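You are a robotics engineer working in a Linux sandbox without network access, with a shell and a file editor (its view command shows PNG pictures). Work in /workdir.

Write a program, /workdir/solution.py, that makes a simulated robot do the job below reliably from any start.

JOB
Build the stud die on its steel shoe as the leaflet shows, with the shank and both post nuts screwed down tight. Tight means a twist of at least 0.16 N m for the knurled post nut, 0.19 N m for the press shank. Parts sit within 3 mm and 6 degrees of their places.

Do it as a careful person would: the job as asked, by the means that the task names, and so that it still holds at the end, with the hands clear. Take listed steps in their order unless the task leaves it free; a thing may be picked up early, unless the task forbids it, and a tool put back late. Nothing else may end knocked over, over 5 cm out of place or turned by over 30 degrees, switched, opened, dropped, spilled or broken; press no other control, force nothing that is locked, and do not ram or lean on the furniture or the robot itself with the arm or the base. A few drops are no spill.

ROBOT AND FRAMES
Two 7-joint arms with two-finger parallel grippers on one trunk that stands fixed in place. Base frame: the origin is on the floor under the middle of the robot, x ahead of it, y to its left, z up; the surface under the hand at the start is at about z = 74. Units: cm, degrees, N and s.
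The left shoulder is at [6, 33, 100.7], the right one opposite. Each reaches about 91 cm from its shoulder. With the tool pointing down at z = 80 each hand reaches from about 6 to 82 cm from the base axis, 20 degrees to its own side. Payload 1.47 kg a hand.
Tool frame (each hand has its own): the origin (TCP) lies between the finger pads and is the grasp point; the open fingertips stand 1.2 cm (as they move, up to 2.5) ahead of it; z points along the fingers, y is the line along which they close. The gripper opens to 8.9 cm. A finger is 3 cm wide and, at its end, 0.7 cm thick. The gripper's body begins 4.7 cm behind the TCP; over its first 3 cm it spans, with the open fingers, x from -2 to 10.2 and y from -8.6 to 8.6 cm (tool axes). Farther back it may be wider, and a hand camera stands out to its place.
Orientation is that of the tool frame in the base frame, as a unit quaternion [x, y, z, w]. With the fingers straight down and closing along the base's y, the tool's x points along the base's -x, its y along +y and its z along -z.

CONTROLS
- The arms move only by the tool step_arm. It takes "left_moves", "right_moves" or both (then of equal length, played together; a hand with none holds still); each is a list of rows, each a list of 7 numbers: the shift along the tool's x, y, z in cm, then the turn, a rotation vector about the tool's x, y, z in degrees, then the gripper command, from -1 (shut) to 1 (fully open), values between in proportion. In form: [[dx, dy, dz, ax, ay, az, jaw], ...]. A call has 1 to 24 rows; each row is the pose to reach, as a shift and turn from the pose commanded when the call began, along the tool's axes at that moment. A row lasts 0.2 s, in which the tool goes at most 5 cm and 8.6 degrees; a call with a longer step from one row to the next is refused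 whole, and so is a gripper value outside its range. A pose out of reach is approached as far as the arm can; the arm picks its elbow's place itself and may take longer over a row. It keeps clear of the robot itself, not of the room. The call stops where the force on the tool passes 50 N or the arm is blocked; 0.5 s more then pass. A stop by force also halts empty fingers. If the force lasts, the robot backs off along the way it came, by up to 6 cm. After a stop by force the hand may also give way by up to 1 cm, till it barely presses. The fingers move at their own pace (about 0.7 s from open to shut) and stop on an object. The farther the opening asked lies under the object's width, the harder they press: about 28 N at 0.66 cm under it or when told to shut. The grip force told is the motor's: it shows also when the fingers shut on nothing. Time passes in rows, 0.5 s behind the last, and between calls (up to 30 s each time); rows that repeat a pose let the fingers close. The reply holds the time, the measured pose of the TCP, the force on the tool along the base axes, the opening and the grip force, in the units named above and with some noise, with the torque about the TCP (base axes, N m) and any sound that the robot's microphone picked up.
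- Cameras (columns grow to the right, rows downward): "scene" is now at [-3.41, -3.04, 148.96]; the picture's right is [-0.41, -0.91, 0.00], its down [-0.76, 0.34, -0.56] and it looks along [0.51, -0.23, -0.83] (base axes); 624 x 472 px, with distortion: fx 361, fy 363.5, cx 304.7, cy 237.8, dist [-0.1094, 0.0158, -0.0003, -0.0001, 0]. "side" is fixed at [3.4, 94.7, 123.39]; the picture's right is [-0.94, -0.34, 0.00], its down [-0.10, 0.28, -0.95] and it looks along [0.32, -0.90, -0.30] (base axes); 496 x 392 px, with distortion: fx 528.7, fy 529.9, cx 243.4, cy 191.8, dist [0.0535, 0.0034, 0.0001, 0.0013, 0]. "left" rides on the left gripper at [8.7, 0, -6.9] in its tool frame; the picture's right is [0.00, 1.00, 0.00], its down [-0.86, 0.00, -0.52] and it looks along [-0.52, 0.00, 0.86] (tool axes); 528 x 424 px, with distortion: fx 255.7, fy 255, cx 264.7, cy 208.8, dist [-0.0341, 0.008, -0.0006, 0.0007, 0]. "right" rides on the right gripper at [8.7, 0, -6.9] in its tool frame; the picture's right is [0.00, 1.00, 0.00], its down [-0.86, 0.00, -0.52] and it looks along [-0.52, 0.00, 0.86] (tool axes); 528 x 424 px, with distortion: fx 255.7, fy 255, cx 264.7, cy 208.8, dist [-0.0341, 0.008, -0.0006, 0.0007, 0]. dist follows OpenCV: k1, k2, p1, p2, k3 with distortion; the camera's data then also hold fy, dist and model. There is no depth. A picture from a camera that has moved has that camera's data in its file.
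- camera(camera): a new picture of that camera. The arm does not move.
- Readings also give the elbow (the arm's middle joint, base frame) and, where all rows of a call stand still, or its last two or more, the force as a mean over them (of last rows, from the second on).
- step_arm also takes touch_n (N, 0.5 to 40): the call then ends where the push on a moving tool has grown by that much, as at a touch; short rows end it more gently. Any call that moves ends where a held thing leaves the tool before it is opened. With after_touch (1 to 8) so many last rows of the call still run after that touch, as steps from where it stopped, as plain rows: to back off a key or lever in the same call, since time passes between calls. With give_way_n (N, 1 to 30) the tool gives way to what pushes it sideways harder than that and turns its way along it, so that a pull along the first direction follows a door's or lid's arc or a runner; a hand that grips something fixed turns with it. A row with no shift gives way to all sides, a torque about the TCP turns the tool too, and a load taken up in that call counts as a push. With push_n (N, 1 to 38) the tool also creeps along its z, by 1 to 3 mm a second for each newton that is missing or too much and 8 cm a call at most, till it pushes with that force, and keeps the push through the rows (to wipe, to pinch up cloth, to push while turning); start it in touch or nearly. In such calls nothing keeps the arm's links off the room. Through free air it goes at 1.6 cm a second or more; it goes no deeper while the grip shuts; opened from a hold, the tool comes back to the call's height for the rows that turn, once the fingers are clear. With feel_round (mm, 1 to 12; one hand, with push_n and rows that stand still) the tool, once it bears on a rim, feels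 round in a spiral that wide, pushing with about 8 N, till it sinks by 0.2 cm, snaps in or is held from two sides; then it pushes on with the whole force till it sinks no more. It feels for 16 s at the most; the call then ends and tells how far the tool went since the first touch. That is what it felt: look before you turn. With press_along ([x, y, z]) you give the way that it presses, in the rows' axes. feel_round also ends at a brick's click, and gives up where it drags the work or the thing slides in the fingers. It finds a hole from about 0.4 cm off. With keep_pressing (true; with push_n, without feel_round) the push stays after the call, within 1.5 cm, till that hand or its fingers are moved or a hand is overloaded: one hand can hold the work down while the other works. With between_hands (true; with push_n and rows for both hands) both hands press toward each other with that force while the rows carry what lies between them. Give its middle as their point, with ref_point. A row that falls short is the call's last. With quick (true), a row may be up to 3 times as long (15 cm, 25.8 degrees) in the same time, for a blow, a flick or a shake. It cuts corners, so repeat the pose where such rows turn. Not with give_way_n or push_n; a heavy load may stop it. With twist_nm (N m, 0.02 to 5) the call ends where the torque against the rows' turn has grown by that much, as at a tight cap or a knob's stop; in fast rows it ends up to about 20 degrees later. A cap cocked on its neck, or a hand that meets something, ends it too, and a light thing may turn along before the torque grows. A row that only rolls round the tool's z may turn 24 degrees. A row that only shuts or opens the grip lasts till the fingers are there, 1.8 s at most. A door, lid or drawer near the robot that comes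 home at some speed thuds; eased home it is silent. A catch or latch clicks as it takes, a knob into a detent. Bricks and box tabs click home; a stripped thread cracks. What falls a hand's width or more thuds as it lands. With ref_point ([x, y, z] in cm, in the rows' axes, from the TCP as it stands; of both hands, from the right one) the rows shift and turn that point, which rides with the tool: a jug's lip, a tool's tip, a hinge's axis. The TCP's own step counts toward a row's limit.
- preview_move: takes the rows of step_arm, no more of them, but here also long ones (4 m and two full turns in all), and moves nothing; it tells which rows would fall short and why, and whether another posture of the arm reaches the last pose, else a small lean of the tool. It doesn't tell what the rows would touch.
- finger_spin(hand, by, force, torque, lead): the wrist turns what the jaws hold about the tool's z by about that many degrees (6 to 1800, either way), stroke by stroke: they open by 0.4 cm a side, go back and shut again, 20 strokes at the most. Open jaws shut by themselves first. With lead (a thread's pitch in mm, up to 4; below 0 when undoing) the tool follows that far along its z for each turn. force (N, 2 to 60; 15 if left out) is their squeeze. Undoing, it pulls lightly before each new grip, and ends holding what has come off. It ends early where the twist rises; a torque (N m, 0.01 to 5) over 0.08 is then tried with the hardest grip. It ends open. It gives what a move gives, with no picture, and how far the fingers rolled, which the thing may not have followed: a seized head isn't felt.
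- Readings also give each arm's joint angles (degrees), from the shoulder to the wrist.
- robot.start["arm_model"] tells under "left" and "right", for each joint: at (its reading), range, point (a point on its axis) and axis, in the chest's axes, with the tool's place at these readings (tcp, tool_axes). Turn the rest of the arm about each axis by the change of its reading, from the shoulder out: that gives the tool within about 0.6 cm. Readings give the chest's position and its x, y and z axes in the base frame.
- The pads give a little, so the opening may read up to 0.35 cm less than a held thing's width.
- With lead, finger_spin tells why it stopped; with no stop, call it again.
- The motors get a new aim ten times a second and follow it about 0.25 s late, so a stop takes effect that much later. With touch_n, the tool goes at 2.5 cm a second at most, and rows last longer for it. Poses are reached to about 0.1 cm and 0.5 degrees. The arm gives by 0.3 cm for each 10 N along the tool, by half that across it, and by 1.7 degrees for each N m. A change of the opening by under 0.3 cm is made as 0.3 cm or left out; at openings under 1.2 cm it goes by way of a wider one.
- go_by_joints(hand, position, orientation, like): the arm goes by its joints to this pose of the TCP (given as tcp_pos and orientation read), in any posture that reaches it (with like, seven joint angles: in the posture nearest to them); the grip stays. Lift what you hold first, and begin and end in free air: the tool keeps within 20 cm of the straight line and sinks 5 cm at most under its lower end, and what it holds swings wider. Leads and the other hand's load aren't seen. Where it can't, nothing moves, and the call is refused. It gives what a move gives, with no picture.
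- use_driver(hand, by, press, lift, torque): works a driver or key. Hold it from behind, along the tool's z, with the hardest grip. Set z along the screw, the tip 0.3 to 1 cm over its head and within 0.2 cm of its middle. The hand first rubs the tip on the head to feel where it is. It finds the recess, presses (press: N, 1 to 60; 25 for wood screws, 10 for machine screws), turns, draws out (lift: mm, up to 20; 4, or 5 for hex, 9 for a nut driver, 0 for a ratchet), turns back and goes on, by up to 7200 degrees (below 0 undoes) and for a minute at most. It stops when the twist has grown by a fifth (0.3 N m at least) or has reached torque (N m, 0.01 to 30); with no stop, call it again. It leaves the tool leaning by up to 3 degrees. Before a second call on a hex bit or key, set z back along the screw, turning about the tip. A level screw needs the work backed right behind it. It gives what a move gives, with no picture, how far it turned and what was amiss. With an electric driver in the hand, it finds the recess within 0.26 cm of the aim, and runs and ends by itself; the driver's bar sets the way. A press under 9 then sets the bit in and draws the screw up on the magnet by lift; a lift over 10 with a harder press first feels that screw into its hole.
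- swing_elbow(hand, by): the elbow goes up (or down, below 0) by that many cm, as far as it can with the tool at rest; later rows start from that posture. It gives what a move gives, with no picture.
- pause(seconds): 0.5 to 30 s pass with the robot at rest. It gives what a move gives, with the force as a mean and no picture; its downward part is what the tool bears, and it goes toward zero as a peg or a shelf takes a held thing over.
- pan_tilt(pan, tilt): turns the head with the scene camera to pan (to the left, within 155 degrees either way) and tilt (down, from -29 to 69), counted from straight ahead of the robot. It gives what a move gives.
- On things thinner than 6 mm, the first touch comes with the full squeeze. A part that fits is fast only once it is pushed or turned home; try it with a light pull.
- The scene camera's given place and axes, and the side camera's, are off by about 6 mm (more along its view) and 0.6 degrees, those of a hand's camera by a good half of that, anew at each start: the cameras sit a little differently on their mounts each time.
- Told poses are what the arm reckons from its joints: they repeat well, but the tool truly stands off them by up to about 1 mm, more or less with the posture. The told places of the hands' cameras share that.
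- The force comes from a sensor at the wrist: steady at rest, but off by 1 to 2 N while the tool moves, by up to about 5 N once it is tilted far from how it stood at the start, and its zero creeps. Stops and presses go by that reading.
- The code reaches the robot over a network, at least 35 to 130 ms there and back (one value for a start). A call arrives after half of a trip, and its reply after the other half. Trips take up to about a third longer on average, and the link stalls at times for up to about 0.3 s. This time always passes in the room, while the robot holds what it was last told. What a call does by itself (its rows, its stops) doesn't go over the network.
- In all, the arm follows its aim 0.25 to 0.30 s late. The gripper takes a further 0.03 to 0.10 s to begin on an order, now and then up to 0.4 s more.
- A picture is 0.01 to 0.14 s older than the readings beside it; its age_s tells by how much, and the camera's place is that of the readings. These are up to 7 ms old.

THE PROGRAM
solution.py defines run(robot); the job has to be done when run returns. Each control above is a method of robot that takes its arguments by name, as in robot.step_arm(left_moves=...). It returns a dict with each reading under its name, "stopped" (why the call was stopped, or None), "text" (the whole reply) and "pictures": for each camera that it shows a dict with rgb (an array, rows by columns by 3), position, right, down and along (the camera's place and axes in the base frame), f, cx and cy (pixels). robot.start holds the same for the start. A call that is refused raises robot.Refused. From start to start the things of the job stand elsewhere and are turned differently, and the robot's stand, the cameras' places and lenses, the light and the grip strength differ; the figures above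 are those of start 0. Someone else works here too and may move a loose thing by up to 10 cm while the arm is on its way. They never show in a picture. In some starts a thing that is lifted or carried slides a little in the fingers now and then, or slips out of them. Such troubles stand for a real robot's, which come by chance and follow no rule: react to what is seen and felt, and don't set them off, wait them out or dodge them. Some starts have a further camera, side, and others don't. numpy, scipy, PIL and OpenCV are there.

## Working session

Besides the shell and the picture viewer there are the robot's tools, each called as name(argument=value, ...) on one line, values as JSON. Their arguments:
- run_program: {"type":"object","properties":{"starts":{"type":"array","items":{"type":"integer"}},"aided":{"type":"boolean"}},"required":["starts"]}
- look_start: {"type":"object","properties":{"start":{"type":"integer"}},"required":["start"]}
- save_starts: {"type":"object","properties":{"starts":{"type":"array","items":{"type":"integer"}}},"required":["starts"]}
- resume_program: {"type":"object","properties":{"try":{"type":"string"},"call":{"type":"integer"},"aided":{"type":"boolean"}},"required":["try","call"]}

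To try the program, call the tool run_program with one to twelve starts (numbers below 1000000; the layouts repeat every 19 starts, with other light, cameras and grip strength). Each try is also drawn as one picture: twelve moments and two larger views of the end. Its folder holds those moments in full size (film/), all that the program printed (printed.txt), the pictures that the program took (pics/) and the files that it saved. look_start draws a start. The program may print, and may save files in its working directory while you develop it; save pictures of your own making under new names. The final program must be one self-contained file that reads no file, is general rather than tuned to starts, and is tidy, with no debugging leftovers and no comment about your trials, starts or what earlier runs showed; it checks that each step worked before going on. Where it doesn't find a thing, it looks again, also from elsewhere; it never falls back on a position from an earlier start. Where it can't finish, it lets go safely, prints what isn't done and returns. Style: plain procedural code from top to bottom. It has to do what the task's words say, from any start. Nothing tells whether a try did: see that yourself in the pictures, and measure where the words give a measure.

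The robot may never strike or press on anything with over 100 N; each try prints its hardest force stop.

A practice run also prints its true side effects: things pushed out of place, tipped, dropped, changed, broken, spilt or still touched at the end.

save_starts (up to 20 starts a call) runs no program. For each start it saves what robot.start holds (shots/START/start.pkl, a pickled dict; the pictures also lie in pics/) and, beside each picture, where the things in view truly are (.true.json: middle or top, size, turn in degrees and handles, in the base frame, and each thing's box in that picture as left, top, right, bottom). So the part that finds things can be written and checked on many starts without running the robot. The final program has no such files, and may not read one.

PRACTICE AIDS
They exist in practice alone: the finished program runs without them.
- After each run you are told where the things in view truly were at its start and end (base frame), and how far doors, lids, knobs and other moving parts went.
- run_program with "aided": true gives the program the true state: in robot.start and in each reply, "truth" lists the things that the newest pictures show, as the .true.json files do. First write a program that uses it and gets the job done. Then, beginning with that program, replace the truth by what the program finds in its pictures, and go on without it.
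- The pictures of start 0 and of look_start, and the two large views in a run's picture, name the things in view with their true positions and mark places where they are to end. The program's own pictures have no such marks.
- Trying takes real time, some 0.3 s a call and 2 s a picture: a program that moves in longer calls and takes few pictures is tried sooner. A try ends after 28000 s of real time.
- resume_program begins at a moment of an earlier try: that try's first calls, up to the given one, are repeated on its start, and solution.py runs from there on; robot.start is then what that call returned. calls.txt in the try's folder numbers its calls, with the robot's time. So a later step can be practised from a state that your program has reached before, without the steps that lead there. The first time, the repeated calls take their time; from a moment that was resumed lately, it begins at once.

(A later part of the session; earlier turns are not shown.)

```bash
cd /workdir && ls && cat runs/009_start0/printed.txt | cut -c1-260 | head -80 && ls runs/009_start0 runs/009_start0/pics runs/009_start0/film
```

```text
__pycache__
ba.py
fit2.py
lib.py
mont.py
pics
runs
shots
solution.py
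start0
t1.py
t2.py
t3.py
t4.py
t5.py
tmp
grip |  [56.13, -4.93, 80.39] [0.4, 0.2, -0.8] [-0.01, 0.06, 0.0] 1.6 [163.3, -48.9, -122.4, 99.3, -47.8, 59.8, 58.5] [('stops so far', '2, the hardest at 50 N')]
touch | stopped in row 4 (right hand): the force on the tool changed by as much as was asked; the commanded pose now lies on the row's line, as far along as t [50.04, -32.46, 89.84] [0.8, -0.1, 0.0] [-0.04, 0.0, 0.01] 1.6 [93.8, -32.4, -85.9, 127.4, -37.7, 61.
shank |  [58.63, -62.23, 76.97] [-0.7, -1.2, 0.9] [0.05, 0.02, 0.05] 2.48 [86.0, -65.3, -123.1, 111.5, -117.8, 10.1, 49.2] [('stops so far', '2, the hardest at 50 N')]
over |  [43.53, -54.14, 78.94] [-0.8, 0.7, -2.8] [-0.15, 0.02, 0.12] 2.48 [121.6, -49.6, -124.9, 103.9, -58.1, 99.2, -8.8] [('stops so far', '2, the hardest at 50 N')]
stand | stopped in row 10 (right hand): the force on the tool changed by as much as was asked; the commanded pose now lies on the row's line, as far along as  [43.55, -54.13, 77.79] [-0.2, 0.7, -1.3] [-0.16, 0.05, 0.11] 2.44 [122.1, -51.0, -125.6, 103.7, -58.9
height 4.079999999999998
grip |  [41.96, -54.95, 79.18] [0.1, -0.5, -0.1] [-0.04, -0.01, 0.0] 2.48 [71.7, -40.0, -102.9, 134.8, -54.8, 50.0, -22.3] [('stops so far', '2, the hardest at 50 N')]
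touch | stopped in row 9 (right hand): the force on the tool changed by as much as was asked; the commanded pose now lies on the row's line, as far along as t [50.04, -29.98, 92.8] [-1.0, 0.0, -0.6] [-0.01, -0.04, -0.02] 2.48 [70.5, -6.3, -65.1, 126.4, -7.0, 5
spin 49 |  [50.02, -29.97, 92.51] [0.0, -0.4, -0.6] [0.06, 0.0, 0.0] 3.8 [22.1, -2.5, -17.7, 126.7, -1.7, 56.0, 5.8] [('stops so far', '2, the hardest at 50 N'), ('fingers rolled', 720.0), ('strokes', 6)]
spin 51 |  [49.98, -29.99, 92.17] [-0.1, 0.1, -0.2] [-0.02, -0.02, 0.0] 3.8 [8.3, -2.0, -4.2, 126.8, -0.7, 55.8, 5.1] [('stops so far', '2, the hardest at 50 N'), ('fingers rolled', 720.0), ('strokes', 6)]
spin 50 |  [50.03, -29.96, 91.9] [-0.6, 0.1, -0.8] [-0.01, -0.08, 0.0] 3.8 [3.6, -1.9, 0.9, 127.3, -1.5, 55.0, 6.3] [('stops so far', '2, the hardest at 50 N'), ('fingers rolled', 720.0), ('strokes', 6)]
spin 12 | the twist at the wrist rose to the torque asked for [50.02, -29.99, 91.88] [-0.1, -0.2, -0.5] [0.02, -0.01, 0.0] 3.8 [3.1, -1.8, 1.1, 127.2, -0.7, 55.1, 25.9] [('stops so far', '2, the hardest at 50 N'), ('fingers rolled', 10.0), ('strokes', 2)]
25.9]
right_elbow: [10.3, -32.68, 130.21]
chest position: [-0.0, 0.0, 100.7]
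chest axes: [[1.0, 0.0, 0.0], [0.0, 1.0, 0.0], [0.0, 0.0, 1.0]]
head pan, tilt: [-24.1, 56.0]
stops so far: 2, the hardest at 50 N
fingers rolled: 10.0
strokes: 2
stopped: the twist at the wrist rose to the torque asked for
grip |  [33.88, -49.31, 76.68] [0.1, 0.0, -0.8] [0.02, 0.03, 0.0] 2.72 [-4.2, -1.6, -26.5, 159.1, -2.9, 22.3, -27.6] [('stops so far', '2, the hardest at 50 N')]
touch | stopped in row 8 (right hand): the force on the tool changed by as much as was asked; the commanded pose now lies on the row's line, as far along as t [50.07, -21.21, 91.06] [0.4, -0.3, -0.3] [0.01, 0.0, -0.02] 2.68 [8.8, 1.2, 6.4, 125.3, -0.4, 53.4, 1
spin 49 |  [49.97, -21.19, 90.87] [0.3, -0.1, -0.5] [0.01, 0.03, 0.0] 4.08 [8.1, 0.7, 7.2, 126.5, -0.8, 52.0, 16.7] [('stops so far', '2, the hardest at 50 N'), ('fingers rolled', 720.0), ('strokes', 6)]
spin 50 |  [49.97, -21.15, 90.52] [0.2, -0.3, -0.5] [0.04, 0.04, -0.02] 4.08 [7.6, 0.9, 8.0, 126.9, -1.8, 51.3, 17.9] [('stops so far', '2, the hardest at 50 N'), ('fingers rolled', 720.0), ('strokes', 6)]
spin 57 | the twist at the wrist rose to the torque asked for [49.89, -21.19, 90.2] [0.7, -0.1, -1.0] [0.0, 0.11, -0.01] 4.08 [7.5, 0.7, 8.0, 127.8, -1.4, 50.1, 14.4] [('stops so far', '2, the hardest at 50 N'), ('fingers rolled', 673.0), ('strokes', 7)]
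4.4]
right_elbow: [11.4, -31.58, 129.89]
chest position: [-0.0, 0.0, 100.7]
chest axes: [[1.0, 0.0, 0.0], [0.0, 1.0, 0.0], [0.0, 0.0, 1.0]]
head pan, tilt: [-24.1, 56.0]
stops so far: 2, the hardest at 50 N
fingers rolled: 673.0
strokes: 7
stopped: the twist at the wrist rose to the torque asked for
grip |  [51.68, -75.58, 76.68] [0.5, 0.1, -0.2] [0.03, 0.08, 0.0] 2.68 [-30.9, 45.1, -15.5, 87.2, 14.3, 49.8, -51.3] [('stops so far', '2, the hardest at 50 N')]
touch | stopped in row 9 (right hand): the force on the tool changed by as much as was asked; the commanded pose now lies on the row's line, as far along as t [50.07, -38.8, 91.14] [0.9, -0.5, -0.6] [0.01, 0.05, -0.02] 2.68 [-3.8, -1.1, -3.7, 127.9, 0.0, 53.1,
spin 49 |  [50.05, -38.77, 90.9] [1.0, -0.5, -0.8] [0.06, 0.16, -0.01] 4.08 [-3.7, -0.9, -3.6, 128.1, -0.4, 52.6, -6.8] [('stops so far', '2, the hardest at 50 N'), ('fingers rolled', 720.0), ('strokes', 6)]
spin 49 |  [49.96, -38.76, 90.6] [0.6, -0.2, -1.1] [0.0, 0.11, -0.01] 4.08 [-3.4, -1.3, -3.9, 129.3, -0.5, 51.2, -6.4] [('stops so far', '2, the hardest at 50 N'), ('fingers rolled', 720.0), ('strokes', 6)]
spin 57 | the twist at the wrist rose to the torque asked for [49.99, -38.78, 90.28] [0.3, -0.6, -1.0] [0.07, 0.05, -0.01] 4.08 [-3.7, -1.3, -3.8, 129.9, 0.0, 50.1, -8.7] [('stops so far', '2, the hardest at 50 N'), ('fingers rolled', 701.0), ('strokes', 7)]
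8.7]
right_elbow: [10.61, -33.59, 130.1]
chest position: [-0.0, 0.0, 100.7]
chest axes: [[1.0, 0.0, 0.0], [0.0, 1.0, 0.0], [0.0, 0.0, 1.0]]
head pan, tilt: [-24.1, 56.0]
stops so far: 2, the hardest at 50 N
fingers rolled: 701.0
strokes: 7
stopped: the twist at the wrist rose to the torque asked for
runs/009_start0:
calls.txt
film
film.png
pics
printed.txt
solution.py

runs/009_start0/film:
00_0s.png
01_28s.png
02_51s.png
03_86s.png
04_116s.png
05_148s.png
06_189s.png
07_239s.png
08_300s.png
09_469s.png
10_702s.png
11_875s.png

runs/009_start0/pics:
189_right.json
189_right.png
196_right.json
196_right.png
201_right.json
201_right.png
208_right.json
208_right.png
212_right.json
212_right.png
216_right.json
216_right.png
220_right.json
220_right.png
226_right.json
226_right.png
230_right.json
230_right.png
234_right.json
234_right.png
238_right.json
238_right.png
241_right.json
241_right.png
244_right.json
244_right.png
246_right.json
246_right.png
248_right.json
248_right.png
252_right.json
252_right.png
256_right.json
256_right.png
260_right.json
260_right.png
263_right.json
263_right.png
266_right.json
266_right.png
268_right.json
268_right.png
272_right.json
272_right.png
276_right.json
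276_right.png
280_right.json
280_right.png
283_right.json
283_right.png
286_right.json
286_right.png
288_right.json
288_right.png
```

```bash
cd /workdir && cat lib.py && cat solution.py && cat fit2.py && cat ba.py && cat t4.py
```

```text
import numpy as np, cv2, json, pickle
from scipy.spatial.transform import Rotation as Rot
def loadpic(png):
    p=json.load(open(png[:-4]+'.json'))
    for k in ('position','right','down','along','dist'): p[k]=np.array(p[k],float)
    p['rgb']=cv2.imread(png)[:,:,::-1].copy()
    return p
def Kmat(p): return np.array([[p['f'],0,p['cx']],[0,p.get('fy',p['f']),p['cy']],[0,0,1.]])
def camR(p):
    R=np.array([p['right'],p['down'],p['along']],float); u,_,v=np.linalg.svd(R); return u@v
def project(p,P):
    P=np.asarray(P,float); c=(P-p['position'])@camR(p).T
    x=c[...,0]/c[...,2]; y=c[...,1]/c[...,2]; k1,k2,p1,p2,k3=p['dist']
    r2=x*x+y*y; g=1+k1*r2+k2*r2*r2+k3*r2**3
    xd=x*g+2*p1*x*y+p2*(r2+2*x*x); yd=y*g+p1*(r2+2*y*y)+2*p2*x*y
    return np.stack([p['f']*xd+p['cx'],p['fy']*yd+p['cy']],-1)
def ray(p,uv):
    uv=np.asarray(uv,float); n=cv2.undistortPointsIter(uv.reshape(-1,1,2),Kmat(p),np.array(p['dist']),None,None,(3,30,1e-8)).reshape(-1,2)
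    d=np.c_[n,np.ones(len(n))]@camR(p); d/=np.linalg.norm(d,axis=1,keepdims=True)
    return d.reshape(uv.shape[:-1]+(3,))
def onplane(p,uv,z):
    d=ray(p,uv); return p['position']+d*((z-p['position'][2])/d[...,2:3])
def tri(obs):
    A=np.zeros((3,3));b=np.zeros(3)
    for p,uv in obs:
        d=ray(p,uv);M=np.eye(3)-np.outer(d,d);A+=M;b+=M@p['position']
    return np.linalg.solve(A,b)
def pose(r,hand):
    return np.array(r[hand+'_tcp_pos'],float), Rot.from_quat(r[hand+'_orientation']).as_matrix()
def move(robot,r,hand,p,R,jaw,step=4.5,astep=8.0,**kw):
    p0,R0=pose(r,hand)
    d=R0.T@(np.asarray(p)-p0); rv=Rot.from_matrix(R0.T@R).as_rotvec(degrees=True)
    n=int(max(1,np.ceil(np.linalg.norm(d)/step),np.ceil(np.linalg.norm(rv)/astep)))
    m=min(n,24)
    rows=[[*(d*(i+1)/n),*(rv*(i+1)/n),jaw] for i in range(m)]
    r=robot.step_arm(**{hand+'_moves':[[float(v) for v in x] for x in rows]},**kw)
    if n>24 and not r['stopped']: return move(robot,r,hand,p,R,jaw,step,astep,**kw)
    return r
DOWN=np.diag([-1.,1,-1])
CAM=np.array([8.7,0,-6.9]); ALONG=np.array([-0.5177,0,0.8556])
def rz(a): return Rot.from_euler('z',a,degrees=True).as_matrix()
def ry(a): return Rot.from_euler('y',a,degrees=True).as_matrix()
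def rectify(p,origin,ax,ay,nx,ny,res):
    g=np.asarray(origin,float)+np.arange(nx)[None,:,None]*res*np.asarray(ax,float)+np.arange(ny)[:,None,None]*res*np.asarray(ay,float)
    uv=project(p,g).astype(np.float32)
    return cv2.remap(np.ascontiguousarray(p['rgb']),uv[...,0],uv[...,1],cv2.INTER_CUBIC)
def grid(im,res,x0,y0,sx=1,sy=1,every=2):
    im=np.ascontiguousarray(im[:,:,::-1]); o=im.copy()
    for i in range(0,int(im.shape[1]*res)+1,every):
        cv2.line(o,(int(i/res),0),(int(i/res),im.shape[0]),(0,255,0),1); cv2.putText(im,'%g'%(x0+sx*i),(int(i/res)+2,12),0,0.4,(0,255,255),1)
    for i in range(0,int(im.shape[0]*res)+1,every):
        cv2.line(o,(0,int(i/res)),(im.shape[1],int(i/res)),(0,255,0),1); cv2.putText(im,'%g'%(y0+sy*i),(2,int(i/res)+12),0,0.4,(0,255,255),1)
    return cv2.addWeighted(im,0.8,o,0.2,0)
def bright(i): return (np.clip(i/255*1.3,0,1)**0.6*255).astype(np.uint8)
SH={'right':np.array([6,-33,100.7]),'left':np.array([6,33,100.7])}
def azim(hand,p): return np.degrees(np.arctan2(p[1]-SH[hand][1],p[0]-SH[hand][0]))
def wrap(a): return (a+180)%360-180
def yawtilt(R): 
    yaw=np.degrees(np.arctan2(-R[0,1],R[1,1])); z=rz(-yaw)@R[:,2]; return yaw,np.degrees(np.arctan2(-z[0],-z[2]))
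def travel(robot,r,hand,p,yaw,tilt,jaw,**kw):
    p=np.array(p,float); p0,R0=pose(r,hand); y0,t0=yawtilt(R0)
    j7=r[hand+'_joint angles'][6]*(1 if hand=='right' else -1)
    u0=j7+wrap(azim(hand,p0)-y0-180-j7); u1=wrap(azim(hand,p)-yaw-180)
    dy=(azim(hand,p)-u1)-(azim(hand,p0)-u0)
    n=int(max(1,np.ceil(np.linalg.norm(p-p0)/4.5),np.ceil(np.hypot(dy,tilt-t0)/8)))
    W=[(p0+(p-p0)*s,rz(y0+dy*s)@ry(t0+(tilt-t0)*s)@DOWN) for s in np.arange(1,n+1)/n]; W+=W[-1:]*2
    for i in range(0,len(W),20):
        rows=[[float(v) for v in (*(R0.T@(a-p0)),*Rot.from_matrix(R0.T@b).as_rotvec(degrees=True),jaw)] for a,b in W[i:i+20]]
        r=robot.step_arm(**{hand+'_moves':rows},**kw); p0,R0=W[i:i+20][-1]
    return r
import sys; sys.path.insert(0,'/workdir')
from lib import *
def tip(w): return 2.53-5.5+np.sqrt(5.5**2-(w/2-.9)**2)
def run(robot):
    r=robot.pause(seconds=.5); H='right'
    J=lambda w:w/4.44-1
    def st(t): print(t,'|',(r['stopped'] or '')[:150],r['right_tcp_pos'],r['right_ft_force'],r['right_wrist_torque'],r['right_grip_width'],r['right_joint angles'],[ (k,v) for k,v in r.items() if not k.startswith(('left','right','chest','head','time','text','stopped','pictures','truth'))])
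    def go(p,yaw,jaw,tilt=0,**kw):
        nonlocal r; r=travel(robot,r,H,p,yaw,tilt,jaw,**kw)
    def down(z,jaw,step=0.15,**kw):
        nonlocal r; p,R=pose(r,H); r=move(robot,r,H,[p[0],p[1],z],R,jaw,step=step,**kw)
    def grip(j):
        nonlocal r; r=robot.step_arm(right_moves=[[0,0,0,0,0,0,j]]*3)
    def pick(xy,top,w,depth,yaw):
        z=top-depth+tip(w); go([*xy,98],yaw,J(w+1.2)); go([*xy,z],yaw,J(w+1.2)); grip(-1); st('grip'); robot.camera(camera=H); go([*xy,98],yaw,-1); return z
    def put(xy,z,zend,yaw,w):
        nonlocal r
        go([*xy,98],yaw,-1); go([*xy,z+.7],yaw,-1); robot.camera(camera=H); down(zend,-1,touch_n=4); st('touch')
    def spin(tq):
        nonlocal r
        for k in range(5):
            t=r['time']; r=robot.finger_spin(hand=H,by=720,force=15,torque=tq,lead=1.5); st('spin %.0f'%(r['time']-t)); robot.camera(camera=H)
            if r['stopped']: break
        print(r['text'][-300:])
        down(98,J(4.5),step=3); robot.camera(camera=H)
    S=np.array([50,-29.94])
    go([50,-30,98],-180,1)
    z=pick((56,-4.95),78.5,1.6,.7,-180); put(S+[0,-2.5],z+12.5,z+7,-180,1.6); grip(J(2.4)); down(98,J(2.4),step=3)
    c=np.array([60.4,-62.42,75.25]); yaw=175.5
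    def tcp(c,yaw,tilt): R=rz(yaw)@ry(tilt)@DOWN; return c-R[:,2]*2.42
    p=tcp(c,yaw,45); go(p+[0,0,18],yaw,1); go(p+[0,0,5],yaw,J(4),45); robot.camera(camera=H); go(p,yaw,J(4),45); grip(-1); st('shank'); robot.camera(camera=H); go(p+[0,0,12],yaw,-1,45)
    c=np.array([42,-55,76.2]); yaw=-150; p=tcp(c,yaw,-45); go(p+[0,0,12],yaw,-1,0); go(p+[0,0,1],yaw,-1,-45); st('over'); robot.camera(camera=H); down(p[2]-1,-1,touch_n=3); st('stand'); grip(J(4)); down(88,J(4),step=3); robot.camera(camera=H)
    go([42,-55,90],yaw,-1); go([42,-55,82],yaw,-1);down(79,-1,touch_n=2); print('height',r['right_tcp_pos'][2]-76.5); go([42,-55,86],yaw,1); robot.camera(camera=H)
    z=pick(c[:2],78.2,2.5,1.5,yaw); put(S,z+13.8,z+12,-180,2.5); spin(.3)
    z=pick((33.87,-49.15),75.2,2.8,1.,-180); put(S+[0,8.8],z+14.5,z+12,-180,2.8); spin(.25)
    z=pick((51.7,-75.6),75.2,2.8,1.,-180); put(S+[0,-8.8],z+14.5,z+12,-180,2.8); spin(.25)
from lib import *
from scipy.optimize import least_squares
from ba import corrected, draw
np.set_printoptions(precision=3,suppress=True,linewidth=200)
GAMMA=1.0
def smooth(p):
    if 'sm' not in p: p['sm']=cv2.GaussianBlur(((p['rgb']/255)**GAMMA).astype(np.float32),(0,0),0.7)
    return p['sm']
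def circle(c,r,n=32,pol=0):
    a=np.arange(n)*2*np.pi/n; u=np.c_[np.cos(a),np.sin(a),0*a]
    return np.c_[np.asarray(c)+r*u,u,np.full(n,pol)]
def line(a,b,out,n=10,pol=0):
    s=np.linspace(0,1,n)[:,None]; return np.c_[np.asarray(a)*(1-s)+np.asarray(b)*s,np.tile(out,(n,1)),np.full(n,pol)],np.asarray(b)-a
def find(p,pts,tan,pol,w):
    uv=project(p,pts); t=project(p,pts+0.01*tan)-uv; n=np.c_[t[:,1],-t[:,0]]; n/=np.linalg.norm(n,axis=1,keepdims=True)
    t=np.c_[-n[:,1],n[:,0]]
    s=np.arange(-w-1,w+1.01,0.25); g=(uv[:,None]+s[None,:,None]*n[:,None]).astype(np.float32)
    pr=sum(cv2.remap(smooth(p),*(g+k*t[:,None].astype(np.float32)).transpose(2,0,1),cv2.INTER_CUBIC) for k in(-1,0,1))/3
    d=pr[:,4:]-pr[:,:-4]; s=s[2:-2]
    m=np.linalg.norm(d,axis=2); m=np.where(pol[:,None]*d.sum(2)<0,0,m)
    k=np.clip(m.argmax(1),2,len(s)-3); i=np.arange(len(k)); a,b,c=m[i,k-2],m[i,k],m[i,k+2]
    ok=(b>a)&(b>c)&(b>0.012)&(uv[:,0]>5)&(uv[:,0]<522)&(uv[:,1]>5)&(uv[:,1]<400)
    off=s[k]+0.5*0.5*(a-c)/np.minimum(a-2*b+c,-1e-9)
    return uv+off[:,None]*n,n,ok
def fit(P,model,x0,free,ws,mask=None,ecam=lambda x,i:x[:6]):
    x=np.array(x0,float); free=np.array(free)
    for w in ws:
        obs=[]
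        for i,p in enumerate(P):
            smooth(p); M=model(x,i); q=corrected(p,ecam(x,i)); e,n,ok=find(q,M[:,:3],M[:,3:6],M[:,6],w)
            if mask: ok&=mask(q,M[:,:3])
            obs.append((e,n,ok))
        def res(z,sep=False):
            y=x.copy(); y[free]=z
            r=[((project(corrected(p,ecam(y,i)),model(y,i)[ok,:3])-e[ok])*n[ok]).sum(1) for i,(p,(e,n,ok)) in enumerate(zip(P,obs))]
            return r if sep else np.concatenate(r)
        s=least_squares(res,x[free],loss='cauchy',f_scale=max(0.2,w/5),max_nfev=12); x[free]=s.x
    return x,[round(float(np.median(np.abs(r))),2) for r in res(s.x,True)]
def ring(c,r,n=32,pol=0):
    a=np.arange(n)*2*np.pi/n; return np.c_[c[0]+r*np.cos(a),c[1]+r*np.sin(a),0*a+c[2],-np.sin(a),np.cos(a),0*a,0*a+pol]
def seg(a,b,n=10,pol=0):
    a=np.array(a,float);b=np.array(b,float);s=np.linspace(0,1,n)[:,None]; return np.c_[a+(b-a)*s,np.tile((b-a)/np.linalg.norm(b-a),(n,1)),np.full(n,pol)]
def placed(M,R,t): return np.c_[M[:,:3]@R.T+t,M[:,3:6]@R.T,M[:,6]]
def shoe(g):
    r0,d1,r1,px,py,r2=g[:6]
    return np.vstack([ring((0,0,0),r0,48,-1)]+[ring((0,s*d1,0),r1,32,-1) for s in(1,-1)]+[ring((t*px,s*py,0),r2,20,-1) for s in(1,-1) for t in(1,-1)])
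G=[2.216,4.6,1.27,3.1,3.8,.65]
def tip(w): return 2.53-5.5+np.sqrt(5.5**2-(w/2-.9)**2)
from lib import *
from scipy.optimize import least_squares
from scipy.ndimage import map_coordinates
def corrected(p,e):
    q=dict(p); R=camR(p); q['position']=p['position']+e[:3]@R
    R2=Rot.from_rotvec(np.radians(e[3:6])).as_matrix().T@R
    q['right'],q['down'],q['along']=R2; return q
def edges(p,uv,n,w):
    if 'sm' not in p: p['sm']=cv2.GaussianBlur((p['rgb']/255).astype(np.float32),(0,0),0.6)
    s=np.arange(-w-0.5,w+0.51,0.25); g=(uv[:,None]+s[None,:,None]*n[:,None]).astype(np.float32)
    pr=np.stack([map_coordinates(p['sm'][...,c],[g[...,1],g[...,0]],order=3,prefilter=False) for c in range(3)],-1)
    d=np.linalg.norm(pr[:,2:]-pr[:,:-2],axis=2)*2; s=s[1:-1]
    k=np.clip(d.argmax(1),1,len(s)-2); i=np.arange(len(k)); a,b,c=d[i,k-1],d[i,k],d[i,k+1]
    ok=(b>=a)&(b>=c)&(b>0.012)&(uv[:,0]>5)&(uv[:,0]<522)&(uv[:,1]>5)&(uv[:,1]<400)
    off=s[k]+0.25*0.5*(a-c)/np.minimum(a-2*b+c,-1e-9)
    return uv+off[:,None]*n,ok,b
def fingermask(uv):
    u=np.abs(uv[:,0]-266); v=uv[:,1]
    return ~((v>250)&(u>85))&(v<395)
def circ(c,r,n=40):
    a=np.arange(n)*2*np.pi/n
    return np.c_[c[0]+r*np.cos(a),c[1]+r*np.sin(a),np.full(n,c[2])]
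def fit(P,model,x0,free,ws=(6,4,2.5,1.5,1.5),verbose=True):
    x=np.array(x0,float); free=np.array(free,bool)
    for w in ws:
        obs=[]
        for p in P:
            q=corrected(p,x[:6]); o=[]
            for pts in model(x):
                uv=project(q,pts); t=np.roll(uv,-1,0)-np.roll(uv,1,0); n=np.c_[t[:,1],-t[:,0]]; n/=np.linalg.norm(n,axis=1,keepdims=True)
                e,ok,b=edges(p,uv,n,w); o.append((e,n,ok&fingermask(uv)))
            obs.append([np.concatenate([a[k] for a in o]) for k in range(3)])
        def res(z,sep=False):
            y=x.copy(); y[free]=z; M=np.concatenate(model(y))
            r=[((project(corrected(p,y[:6]),M)-e)*n).sum(1)[ok] for p,(e,n,ok) in zip(P,obs)]
            return r if sep else np.concatenate(r)
        s=least_squares(res,x[free],loss='cauchy',f_scale=max(0.25,w/5),max_nfev=15); x[free]=s.x
    if verbose: print('med',[round(float(np.median(np.abs(r))),2) if len(r) else None for r in res(s.x,True)])
    return x
def draw(p,e,curves,S=3):
    im=cv2.resize(np.ascontiguousarray(bright(p['rgb'])[:,:,::-1]),None,fx=S,fy=S,interpolation=cv2.INTER_CUBIC)
    for c in curves:
        for u in project(corrected(p,e),c):
            if np.abs(u).max()<2000: cv2.circle(im,tuple(np.round((u+.5)*S-.5).astype(int)),1,(0,255,0),-1)
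    return im
from fit2 import *
import fit2,sys
fit2.GAMMA=float(sys.argv[1])
ST=(0,3,6,9,11,14); P=[];I=[];SS=[];FR=[]
for j,s in enumerate(ST):
    S,L=pickle.load(open(f'runs/006_start{s}/log.pkl','rb')); SS.append(S)
    for l in L:
        if l[1] in('cal','cal2'):
            P.append(l[3]); I.append(j)
# tool frame from camera data
A=np.radians(31.17); RC=np.array([[0,1,0],[-np.cos(A),0,-np.sin(A)],[-np.sin(A),0,np.cos(A)]])
T=[]
for s in ST:
    S,L=pickle.load(open(f'runs/006_start{s}/log.pkl','rb'))
    for l in L:
        if l[0]!='scene':
            t,R=pose(l[2],l[0]); T.append(np.r_[R.T@(l[3]['position']-t),(camR(l[3])@R).ravel()])
T=np.array(T); print(T.mean(0).round(4),T.std(0).round(4)); C0=T.mean(0)[:3]*[1,0,1]; A=np.arctan2(-T.mean(0)[9],T.mean(0)[11]); print(np.degrees(A))
RC=np.array([[0,1,0],[-np.cos(A),0,-np.sin(A)],[-np.sin(A),0,np.cos(A)]])
for p in P: R=camR(p).T@RC; FR.append((R,p['position']-R@C0))
def fingers(g):
    M=[]
    for k in(1,-1):
        M+=[seg((g[0],k*4.65,1.2),(g[0],k*4.95,1.2),5),
            seg((0.9,k*g[1],1.24),(-1.2,k*g[2],1.24),12),
            seg((-1.5,k*g[3],0.8),(-1.5,k*g[4],-2.2),20),
            seg((1.5,k*g[5],1.0),(1.5,k*g[6],0.15),8),
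            seg((1.5,k*g[7],-0.3),(1.5,k*g[8],-2.0),14)]
    return np.vstack(M)
g0=[1.38,4.46,4.46,4.5,4.5,5.08,5.08,5.45,5.45]
E6=np.load('tmp/e6.npy')
x=np.r_[g0,np.concatenate([np.r_[E6[j],SS[j],76.25,0,0,0,.035] for j in range(6)])]
def sub(x,i): return x[9+13*I[i]:22+13*I[i]]
def model(x,i):
    y=sub(x,i)
    return np.vstack([placed(shoe(np.array(G)+y[12]*np.array([1,0,1,0,0,1])),Rot.from_rotvec(np.radians(y[9:12])).as_matrix(),y[6:9]),placed(fingers(x[:9]),*FR[i])])
free=list(range(9))+[9+13*j+k for j in range(6) for k in(0,1,2,3,4,5,6,7,8,9,10,11,12)]
for w in (5,3,2,1.5):
    obs=[]
    for i,p in enumerate(P):
        smooth(p); M=model(x,i); obs.append(find(corrected(p,sub(x,i)[:6]),M[:,:3],M[:,3:6],M[:,6],w))
    def res1(y,i):
        e,n,ok=obs[i]; return ((project(corrected(P[i],sub(y,i)[:6]),model(y,i)[ok,:3])-e[ok])*n[ok]).sum(1)
    for it in range(3):
        H=np.zeros((len(x),len(x))); b=np.zeros(len(x)); med=[]
        for i in range(len(P)):
            r=res1(x,i); idx=list(range(9))+list(range(9+13*I[i],22+13*I[i])); J=np.array([(res1(x+1e-3*np.eye(len(x))[k],i)-r)/1e-3 for k in idx]).T
            W=1/(1+(r/max(.25,w/5))**2); H[np.ix_(idx,idx)]+=J.T@(J*W[:,None]); b[idx]+=J.T@(W*r); med.append((np.median(np.abs(r[:-100])),np.median(np.abs(r[-100:]))))
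        for j in range(6):
            for k,sg,m in [(0,.2,0),(1,.2,0),(2,.3,0),(3,.25,0),(4,.25,0),(5,.25,0),(8,.1,76.25)]: H[9+13*j+k,9+13*j+k]+=1/sg**2; b[9+13*j+k]+=(x[9+13*j+k]-m)/sg**2
        x-=np.linalg.solve(H,b)
print(x[:9],np.mean(med,0))
for j in range(6): y=x[9+13*j:22+13*j].copy(); y[6:8]-=SS[j]; print(y)
np.save('tmp/xj.npy',x)
```

View /workdir/runs/009_start0/film.png

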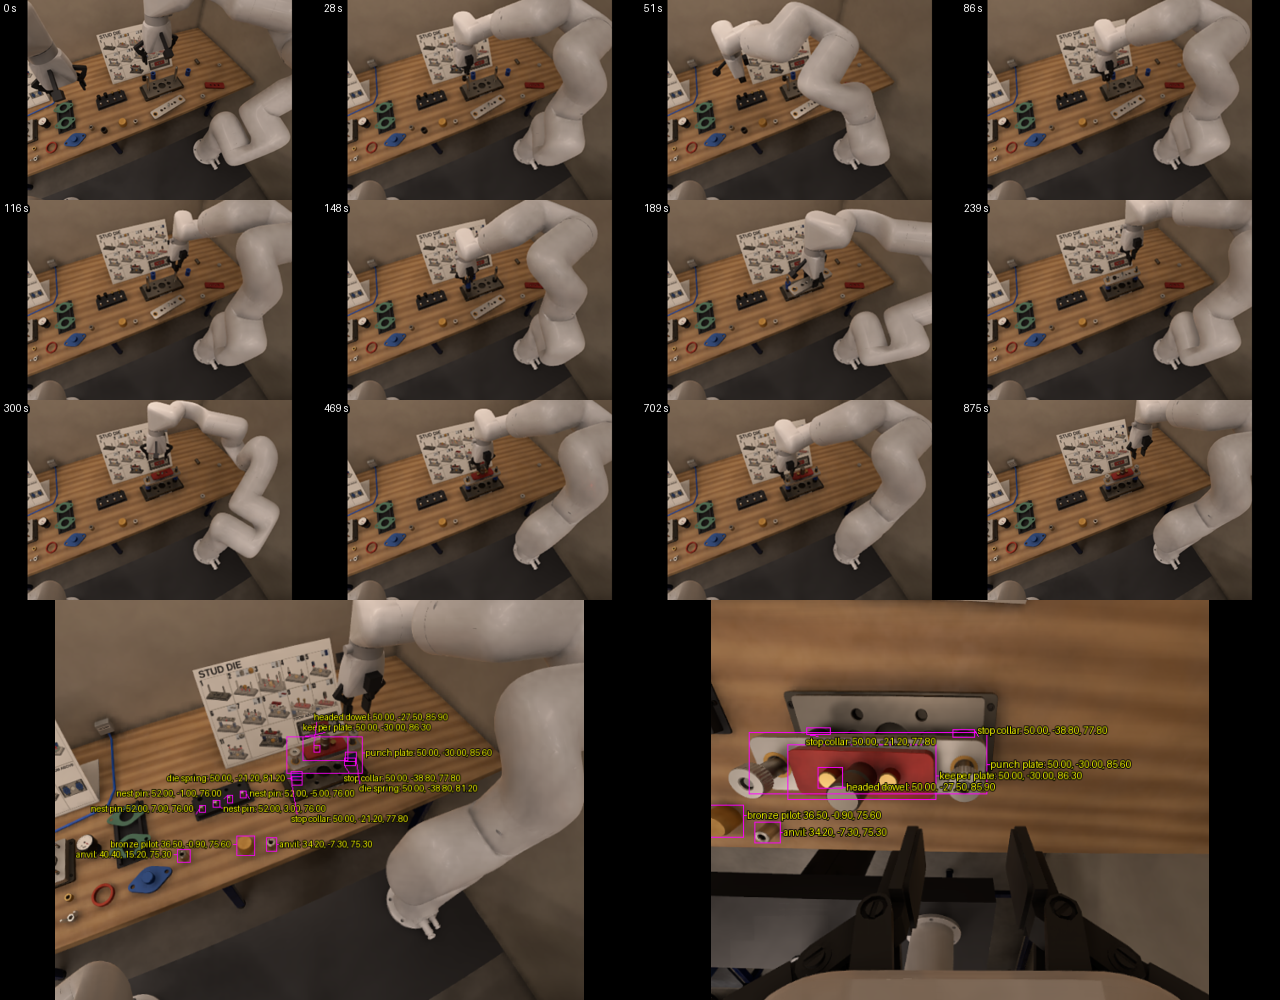

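View /workdir/start0/pics/000_scene.png

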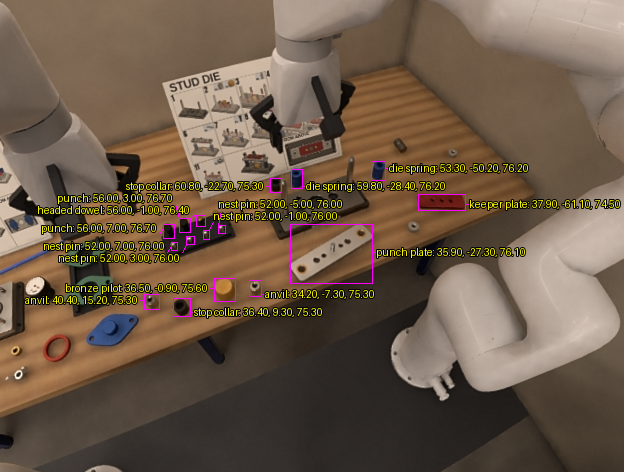

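```bash
cd /workdir && cat mont.py; cat runs/009_start0/calls.txt | sed -n 150,260p | cut -c1-100; ls shots/0 shots/0/pics; cat shots/0/pics/*scene*.true.json | head -c 2500
```

```text
import sys, cv2, numpy as np
def mont(files,out,cols=3,scale=1.0):
    ims=[cv2.imread(f) for f in files]
    ims=[cv2.resize(i,None,fx=scale,fy=scale,interpolation=cv2.INTER_CUBIC) if scale!=1 else i for i in ims]
    h=max(i.shape[0] for i in ims); w=max(i.shape[1] for i in ims)
    rows=(len(ims)+cols-1)//cols
    M=np.zeros((rows*h,cols*w,3),np.uint8)
    for k,i in enumerate(ims):
        M[k//cols*h:k//cols*h+i.shape[0],k%cols*w:k%cols*w+i.shape[1]]=i
        cv2.putText(M,'/'.join(files[k].split('/')[-3:]),(k%cols*w+3,k//cols*h+12),cv2.FONT_HERSHEY_SIMPLEX,0.4,(0,255,255),1)
    cv2.imwrite(out,M)
if __name__=='__main__':
    mont(sys.argv[4:],sys.argv[1],int(sys.argv[2]),float(sys.argv[3]))
150 294.1 s camera
151 295.5 s step_arm
152 295.6 s camera
153 300.1 s step_arm
154 301.1 s step_arm
155 301.2 s camera
156 302.2 s pause
157 306.8 s step_arm
158 307.8 s step_arm
159 310.0 s step_arm
160 311.8 s step_arm
161 313.4 s step_arm
162 313.4 s camera
163 315.2 s step_arm
164 317.6 s step_arm
165 318.8 s step_arm
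166 318.8 s camera
167 324.2 s step_arm
168 325.6 s step_arm
169 327.0 s step_arm
170 328.2 s step_arm
171 330.6 s step_arm
172 332.8 s step_arm
173 332.8 s camera
174 334.2 s step_arm
175 335.8 s step_arm
176 335.8 s camera
177 337.4 s step_arm
178 340.0 s step_arm
179 342.2 s step_arm
180 342.2 s camera
181 344.7 s step_arm
182 346.1 s step_arm
183 347.5 s step_arm
184 347.6 s camera
185 349.8 s step_arm
186 351.1 s step_arm
187 354.0 s step_arm
188 355.4 s step_arm
189 355.4 s camera
190 357.0 s step_arm
191 359.0 s step_arm
192 360.6 s step_arm
193 360.6 s camera
194 362.6 s step_arm
195 364.8 s step_arm
196 366.0 s step_arm
197 366.0 s camera
198 368.4 s step_arm
199 417.7 s finger_spin
200 417.7 s camera
201 469.0 s finger_spin
202 469.0 s camera
203 519.0 s finger_spin
204 519.0 s camera
205 531.3 s finger_spin
206 531.3 s camera
207 532.5 s step_arm
208 532.5 s camera
209 534.7 s step_arm
210 536.7 s step_arm
211 538.1 s step_arm
212 538.2 s camera
213 540.1 s step_arm
214 542.7 s step_arm
215 544.1 s step_arm
216 544.2 s camera
217 546.2 s step_arm
218 595.5 s finger_spin
219 595.5 s camera
220 645.1 s finger_spin
221 645.1 s camera
222 701.9 s finger_spin
223 701.9 s camera
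224 703.1 s step_arm
225 703.2 s camera
226 706.8 s step_arm
227 708.8 s step_arm
228 710.1 s step_arm
229 710.2 s camera
230 712.2 s step_arm
231 715.0 s step_arm
232 716.4 s step_arm
233 716.4 s camera
234 718.7 s step_arm
235 768.0 s finger_spin
236 768.0 s camera
237 817.4 s finger_spin
238 817.5 s camera
239 874.1 s finger_spin
240 874.1 s camera
241 875.3 s step_arm
242 875.4 s camera
shots/0:
pics
start.pkl

shots/0/pics:
000_left.json
000_left.png
000_left.true.json
000_right.json
000_right.png
000_right.true.json
000_scene.json
000_scene.png
000_scene.true.json
000_side.json
000_side.png
000_side.true.json
{"time_s": 0.0, "things": [{"name": "bronze pilot", "centre": [36.5, -0.9, 75.6], "size": [4.3, 4.3, 3.2], "yaw": 69.0, "tilt": 0, "foot_top_z": [74.0, 77.2], "box": [214, 278, 235, 301]}, {"name": "nest pin", "centre": [52.0, 7.0, 76.0], "size": [1.2, 1.2, 3.4], "yaw": -90.0, "tilt": 0, "foot_top_z": [74.3, 77.7], "box": [171, 242, 177, 250]}, {"name": "nest pin", "centre": [52.0, 3.0, 76.0], "size": [1.2, 1.2, 3.4], "yaw": -90.0, "tilt": 0, "foot_top_z": [74.3, 77.7], "box": [186, 236, 194, 244]}, {"name": "nest pin", "centre": [52.0, -1.0, 76.0], "size": [1.2, 1.2, 3.4], "yaw": -90.0, "tilt": 0, "foot_top_z": [74.3, 77.7], "box": [203, 230, 209, 239]}, {"name": "nest pin", "centre": [52.0, -5.0, 76.0], "size": [1.2, 1.2, 3.4], "yaw": -90.0, "tilt": 0, "foot_top_z": [74.3, 77.7], "box": [218, 225, 225, 233]}, {"name": "punch plate", "centre": [35.9, -27.3, 76.1], "size": [21.6, 5.4, 4.3], "yaw": -80.0, "tilt": 0, "foot_top_z": [74.0, 78.3], "box": [290, 224, 372, 283]}, {"name": "keeper plate", "centre": [37.9, -61.1, 74.5], "size": [12.4, 4.4, 1.0], "yaw": -116.0, "tilt": 0, "foot_top_z": [74.0, 75.0], "box": [418, 194, 465, 210]}, {"name": "anvil", "centre":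 [34.2, -7.3, 75.3], "size": [2.4, 2.3, 2.6], "yaw": 154.0, "tilt": 0, "foot_top_z": [74.0, 76.6], "box": [249, 280, 261, 296]}, {"name": "stop collar", "centre": [60.8, -22.7, 75.3], "size": [3.0, 2.9, 2.5], "yaw": -19.0, "tilt": 0, "foot_top_z": [74.0, 76.5], "box": [270, 178, 281, 192]}, {"name": "die spring", "centre": [53.3, -50.2, 76.2], "size": [3.2, 3.0, 4.5], "yaw": -16.0, "tilt": 0, "foot_top_z": [74.0, 78.5], "box": [371, 161, 385, 180]}, {"name": "punch", "centre": [56.0, 7.0, 76.7], "size": [2.2, 2.2, 4.9], "yaw": -90.0, "tilt": 0, "foot_top_z": [74.3, 79.2], "box": [163, 224, 174, 238]}, {"name": "headed dowel", "centre": [56.0, -1.0, 76.4], "size": [1.6, 1.6, 4.2], "yaw": -90.0, "tilt": 0, "foot_top_z": [74.3, 78.5], "box": [196, 215, 205, 226]}, {"name": "anvil", "centre": [40.4, 15.2, 75.3], "size": [2.4, 2.3, 2.6], "yaw": 163.0, "tilt": 0, "foot_top_z": [74.0, 76.6], "box": [144, 294, 159, 309]}, {"name": "stop collar", "centre": [36.4, 9.3, 75.3], "size": [3.0, 2.9, 2.5], "yaw": -175.0, "tilt": 0, "foot_top_z": [74.0, 76.5], "box": [173, 298, 190, 316]}, {"name": "die spring", "centre": [59.8, -28.4, 76.2], "size": [3.2, 3.0, 4.5], "yaw": -134.0, "tilt": 0, "foot_top_z": [74.0, 78.5], "box": [291, 169, 302, 188]}, {"name": "punch", "centre": [56.0, 3.0, 76.7], "size": [2.2, 2.2, 4
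```

```bash
cd /workdir && python mont.py tmp/m.png 3 1 runs/009_start0/pics/{201,208,212,216,220,226,230,234,238}_right.png
```

```text
(no output)
```

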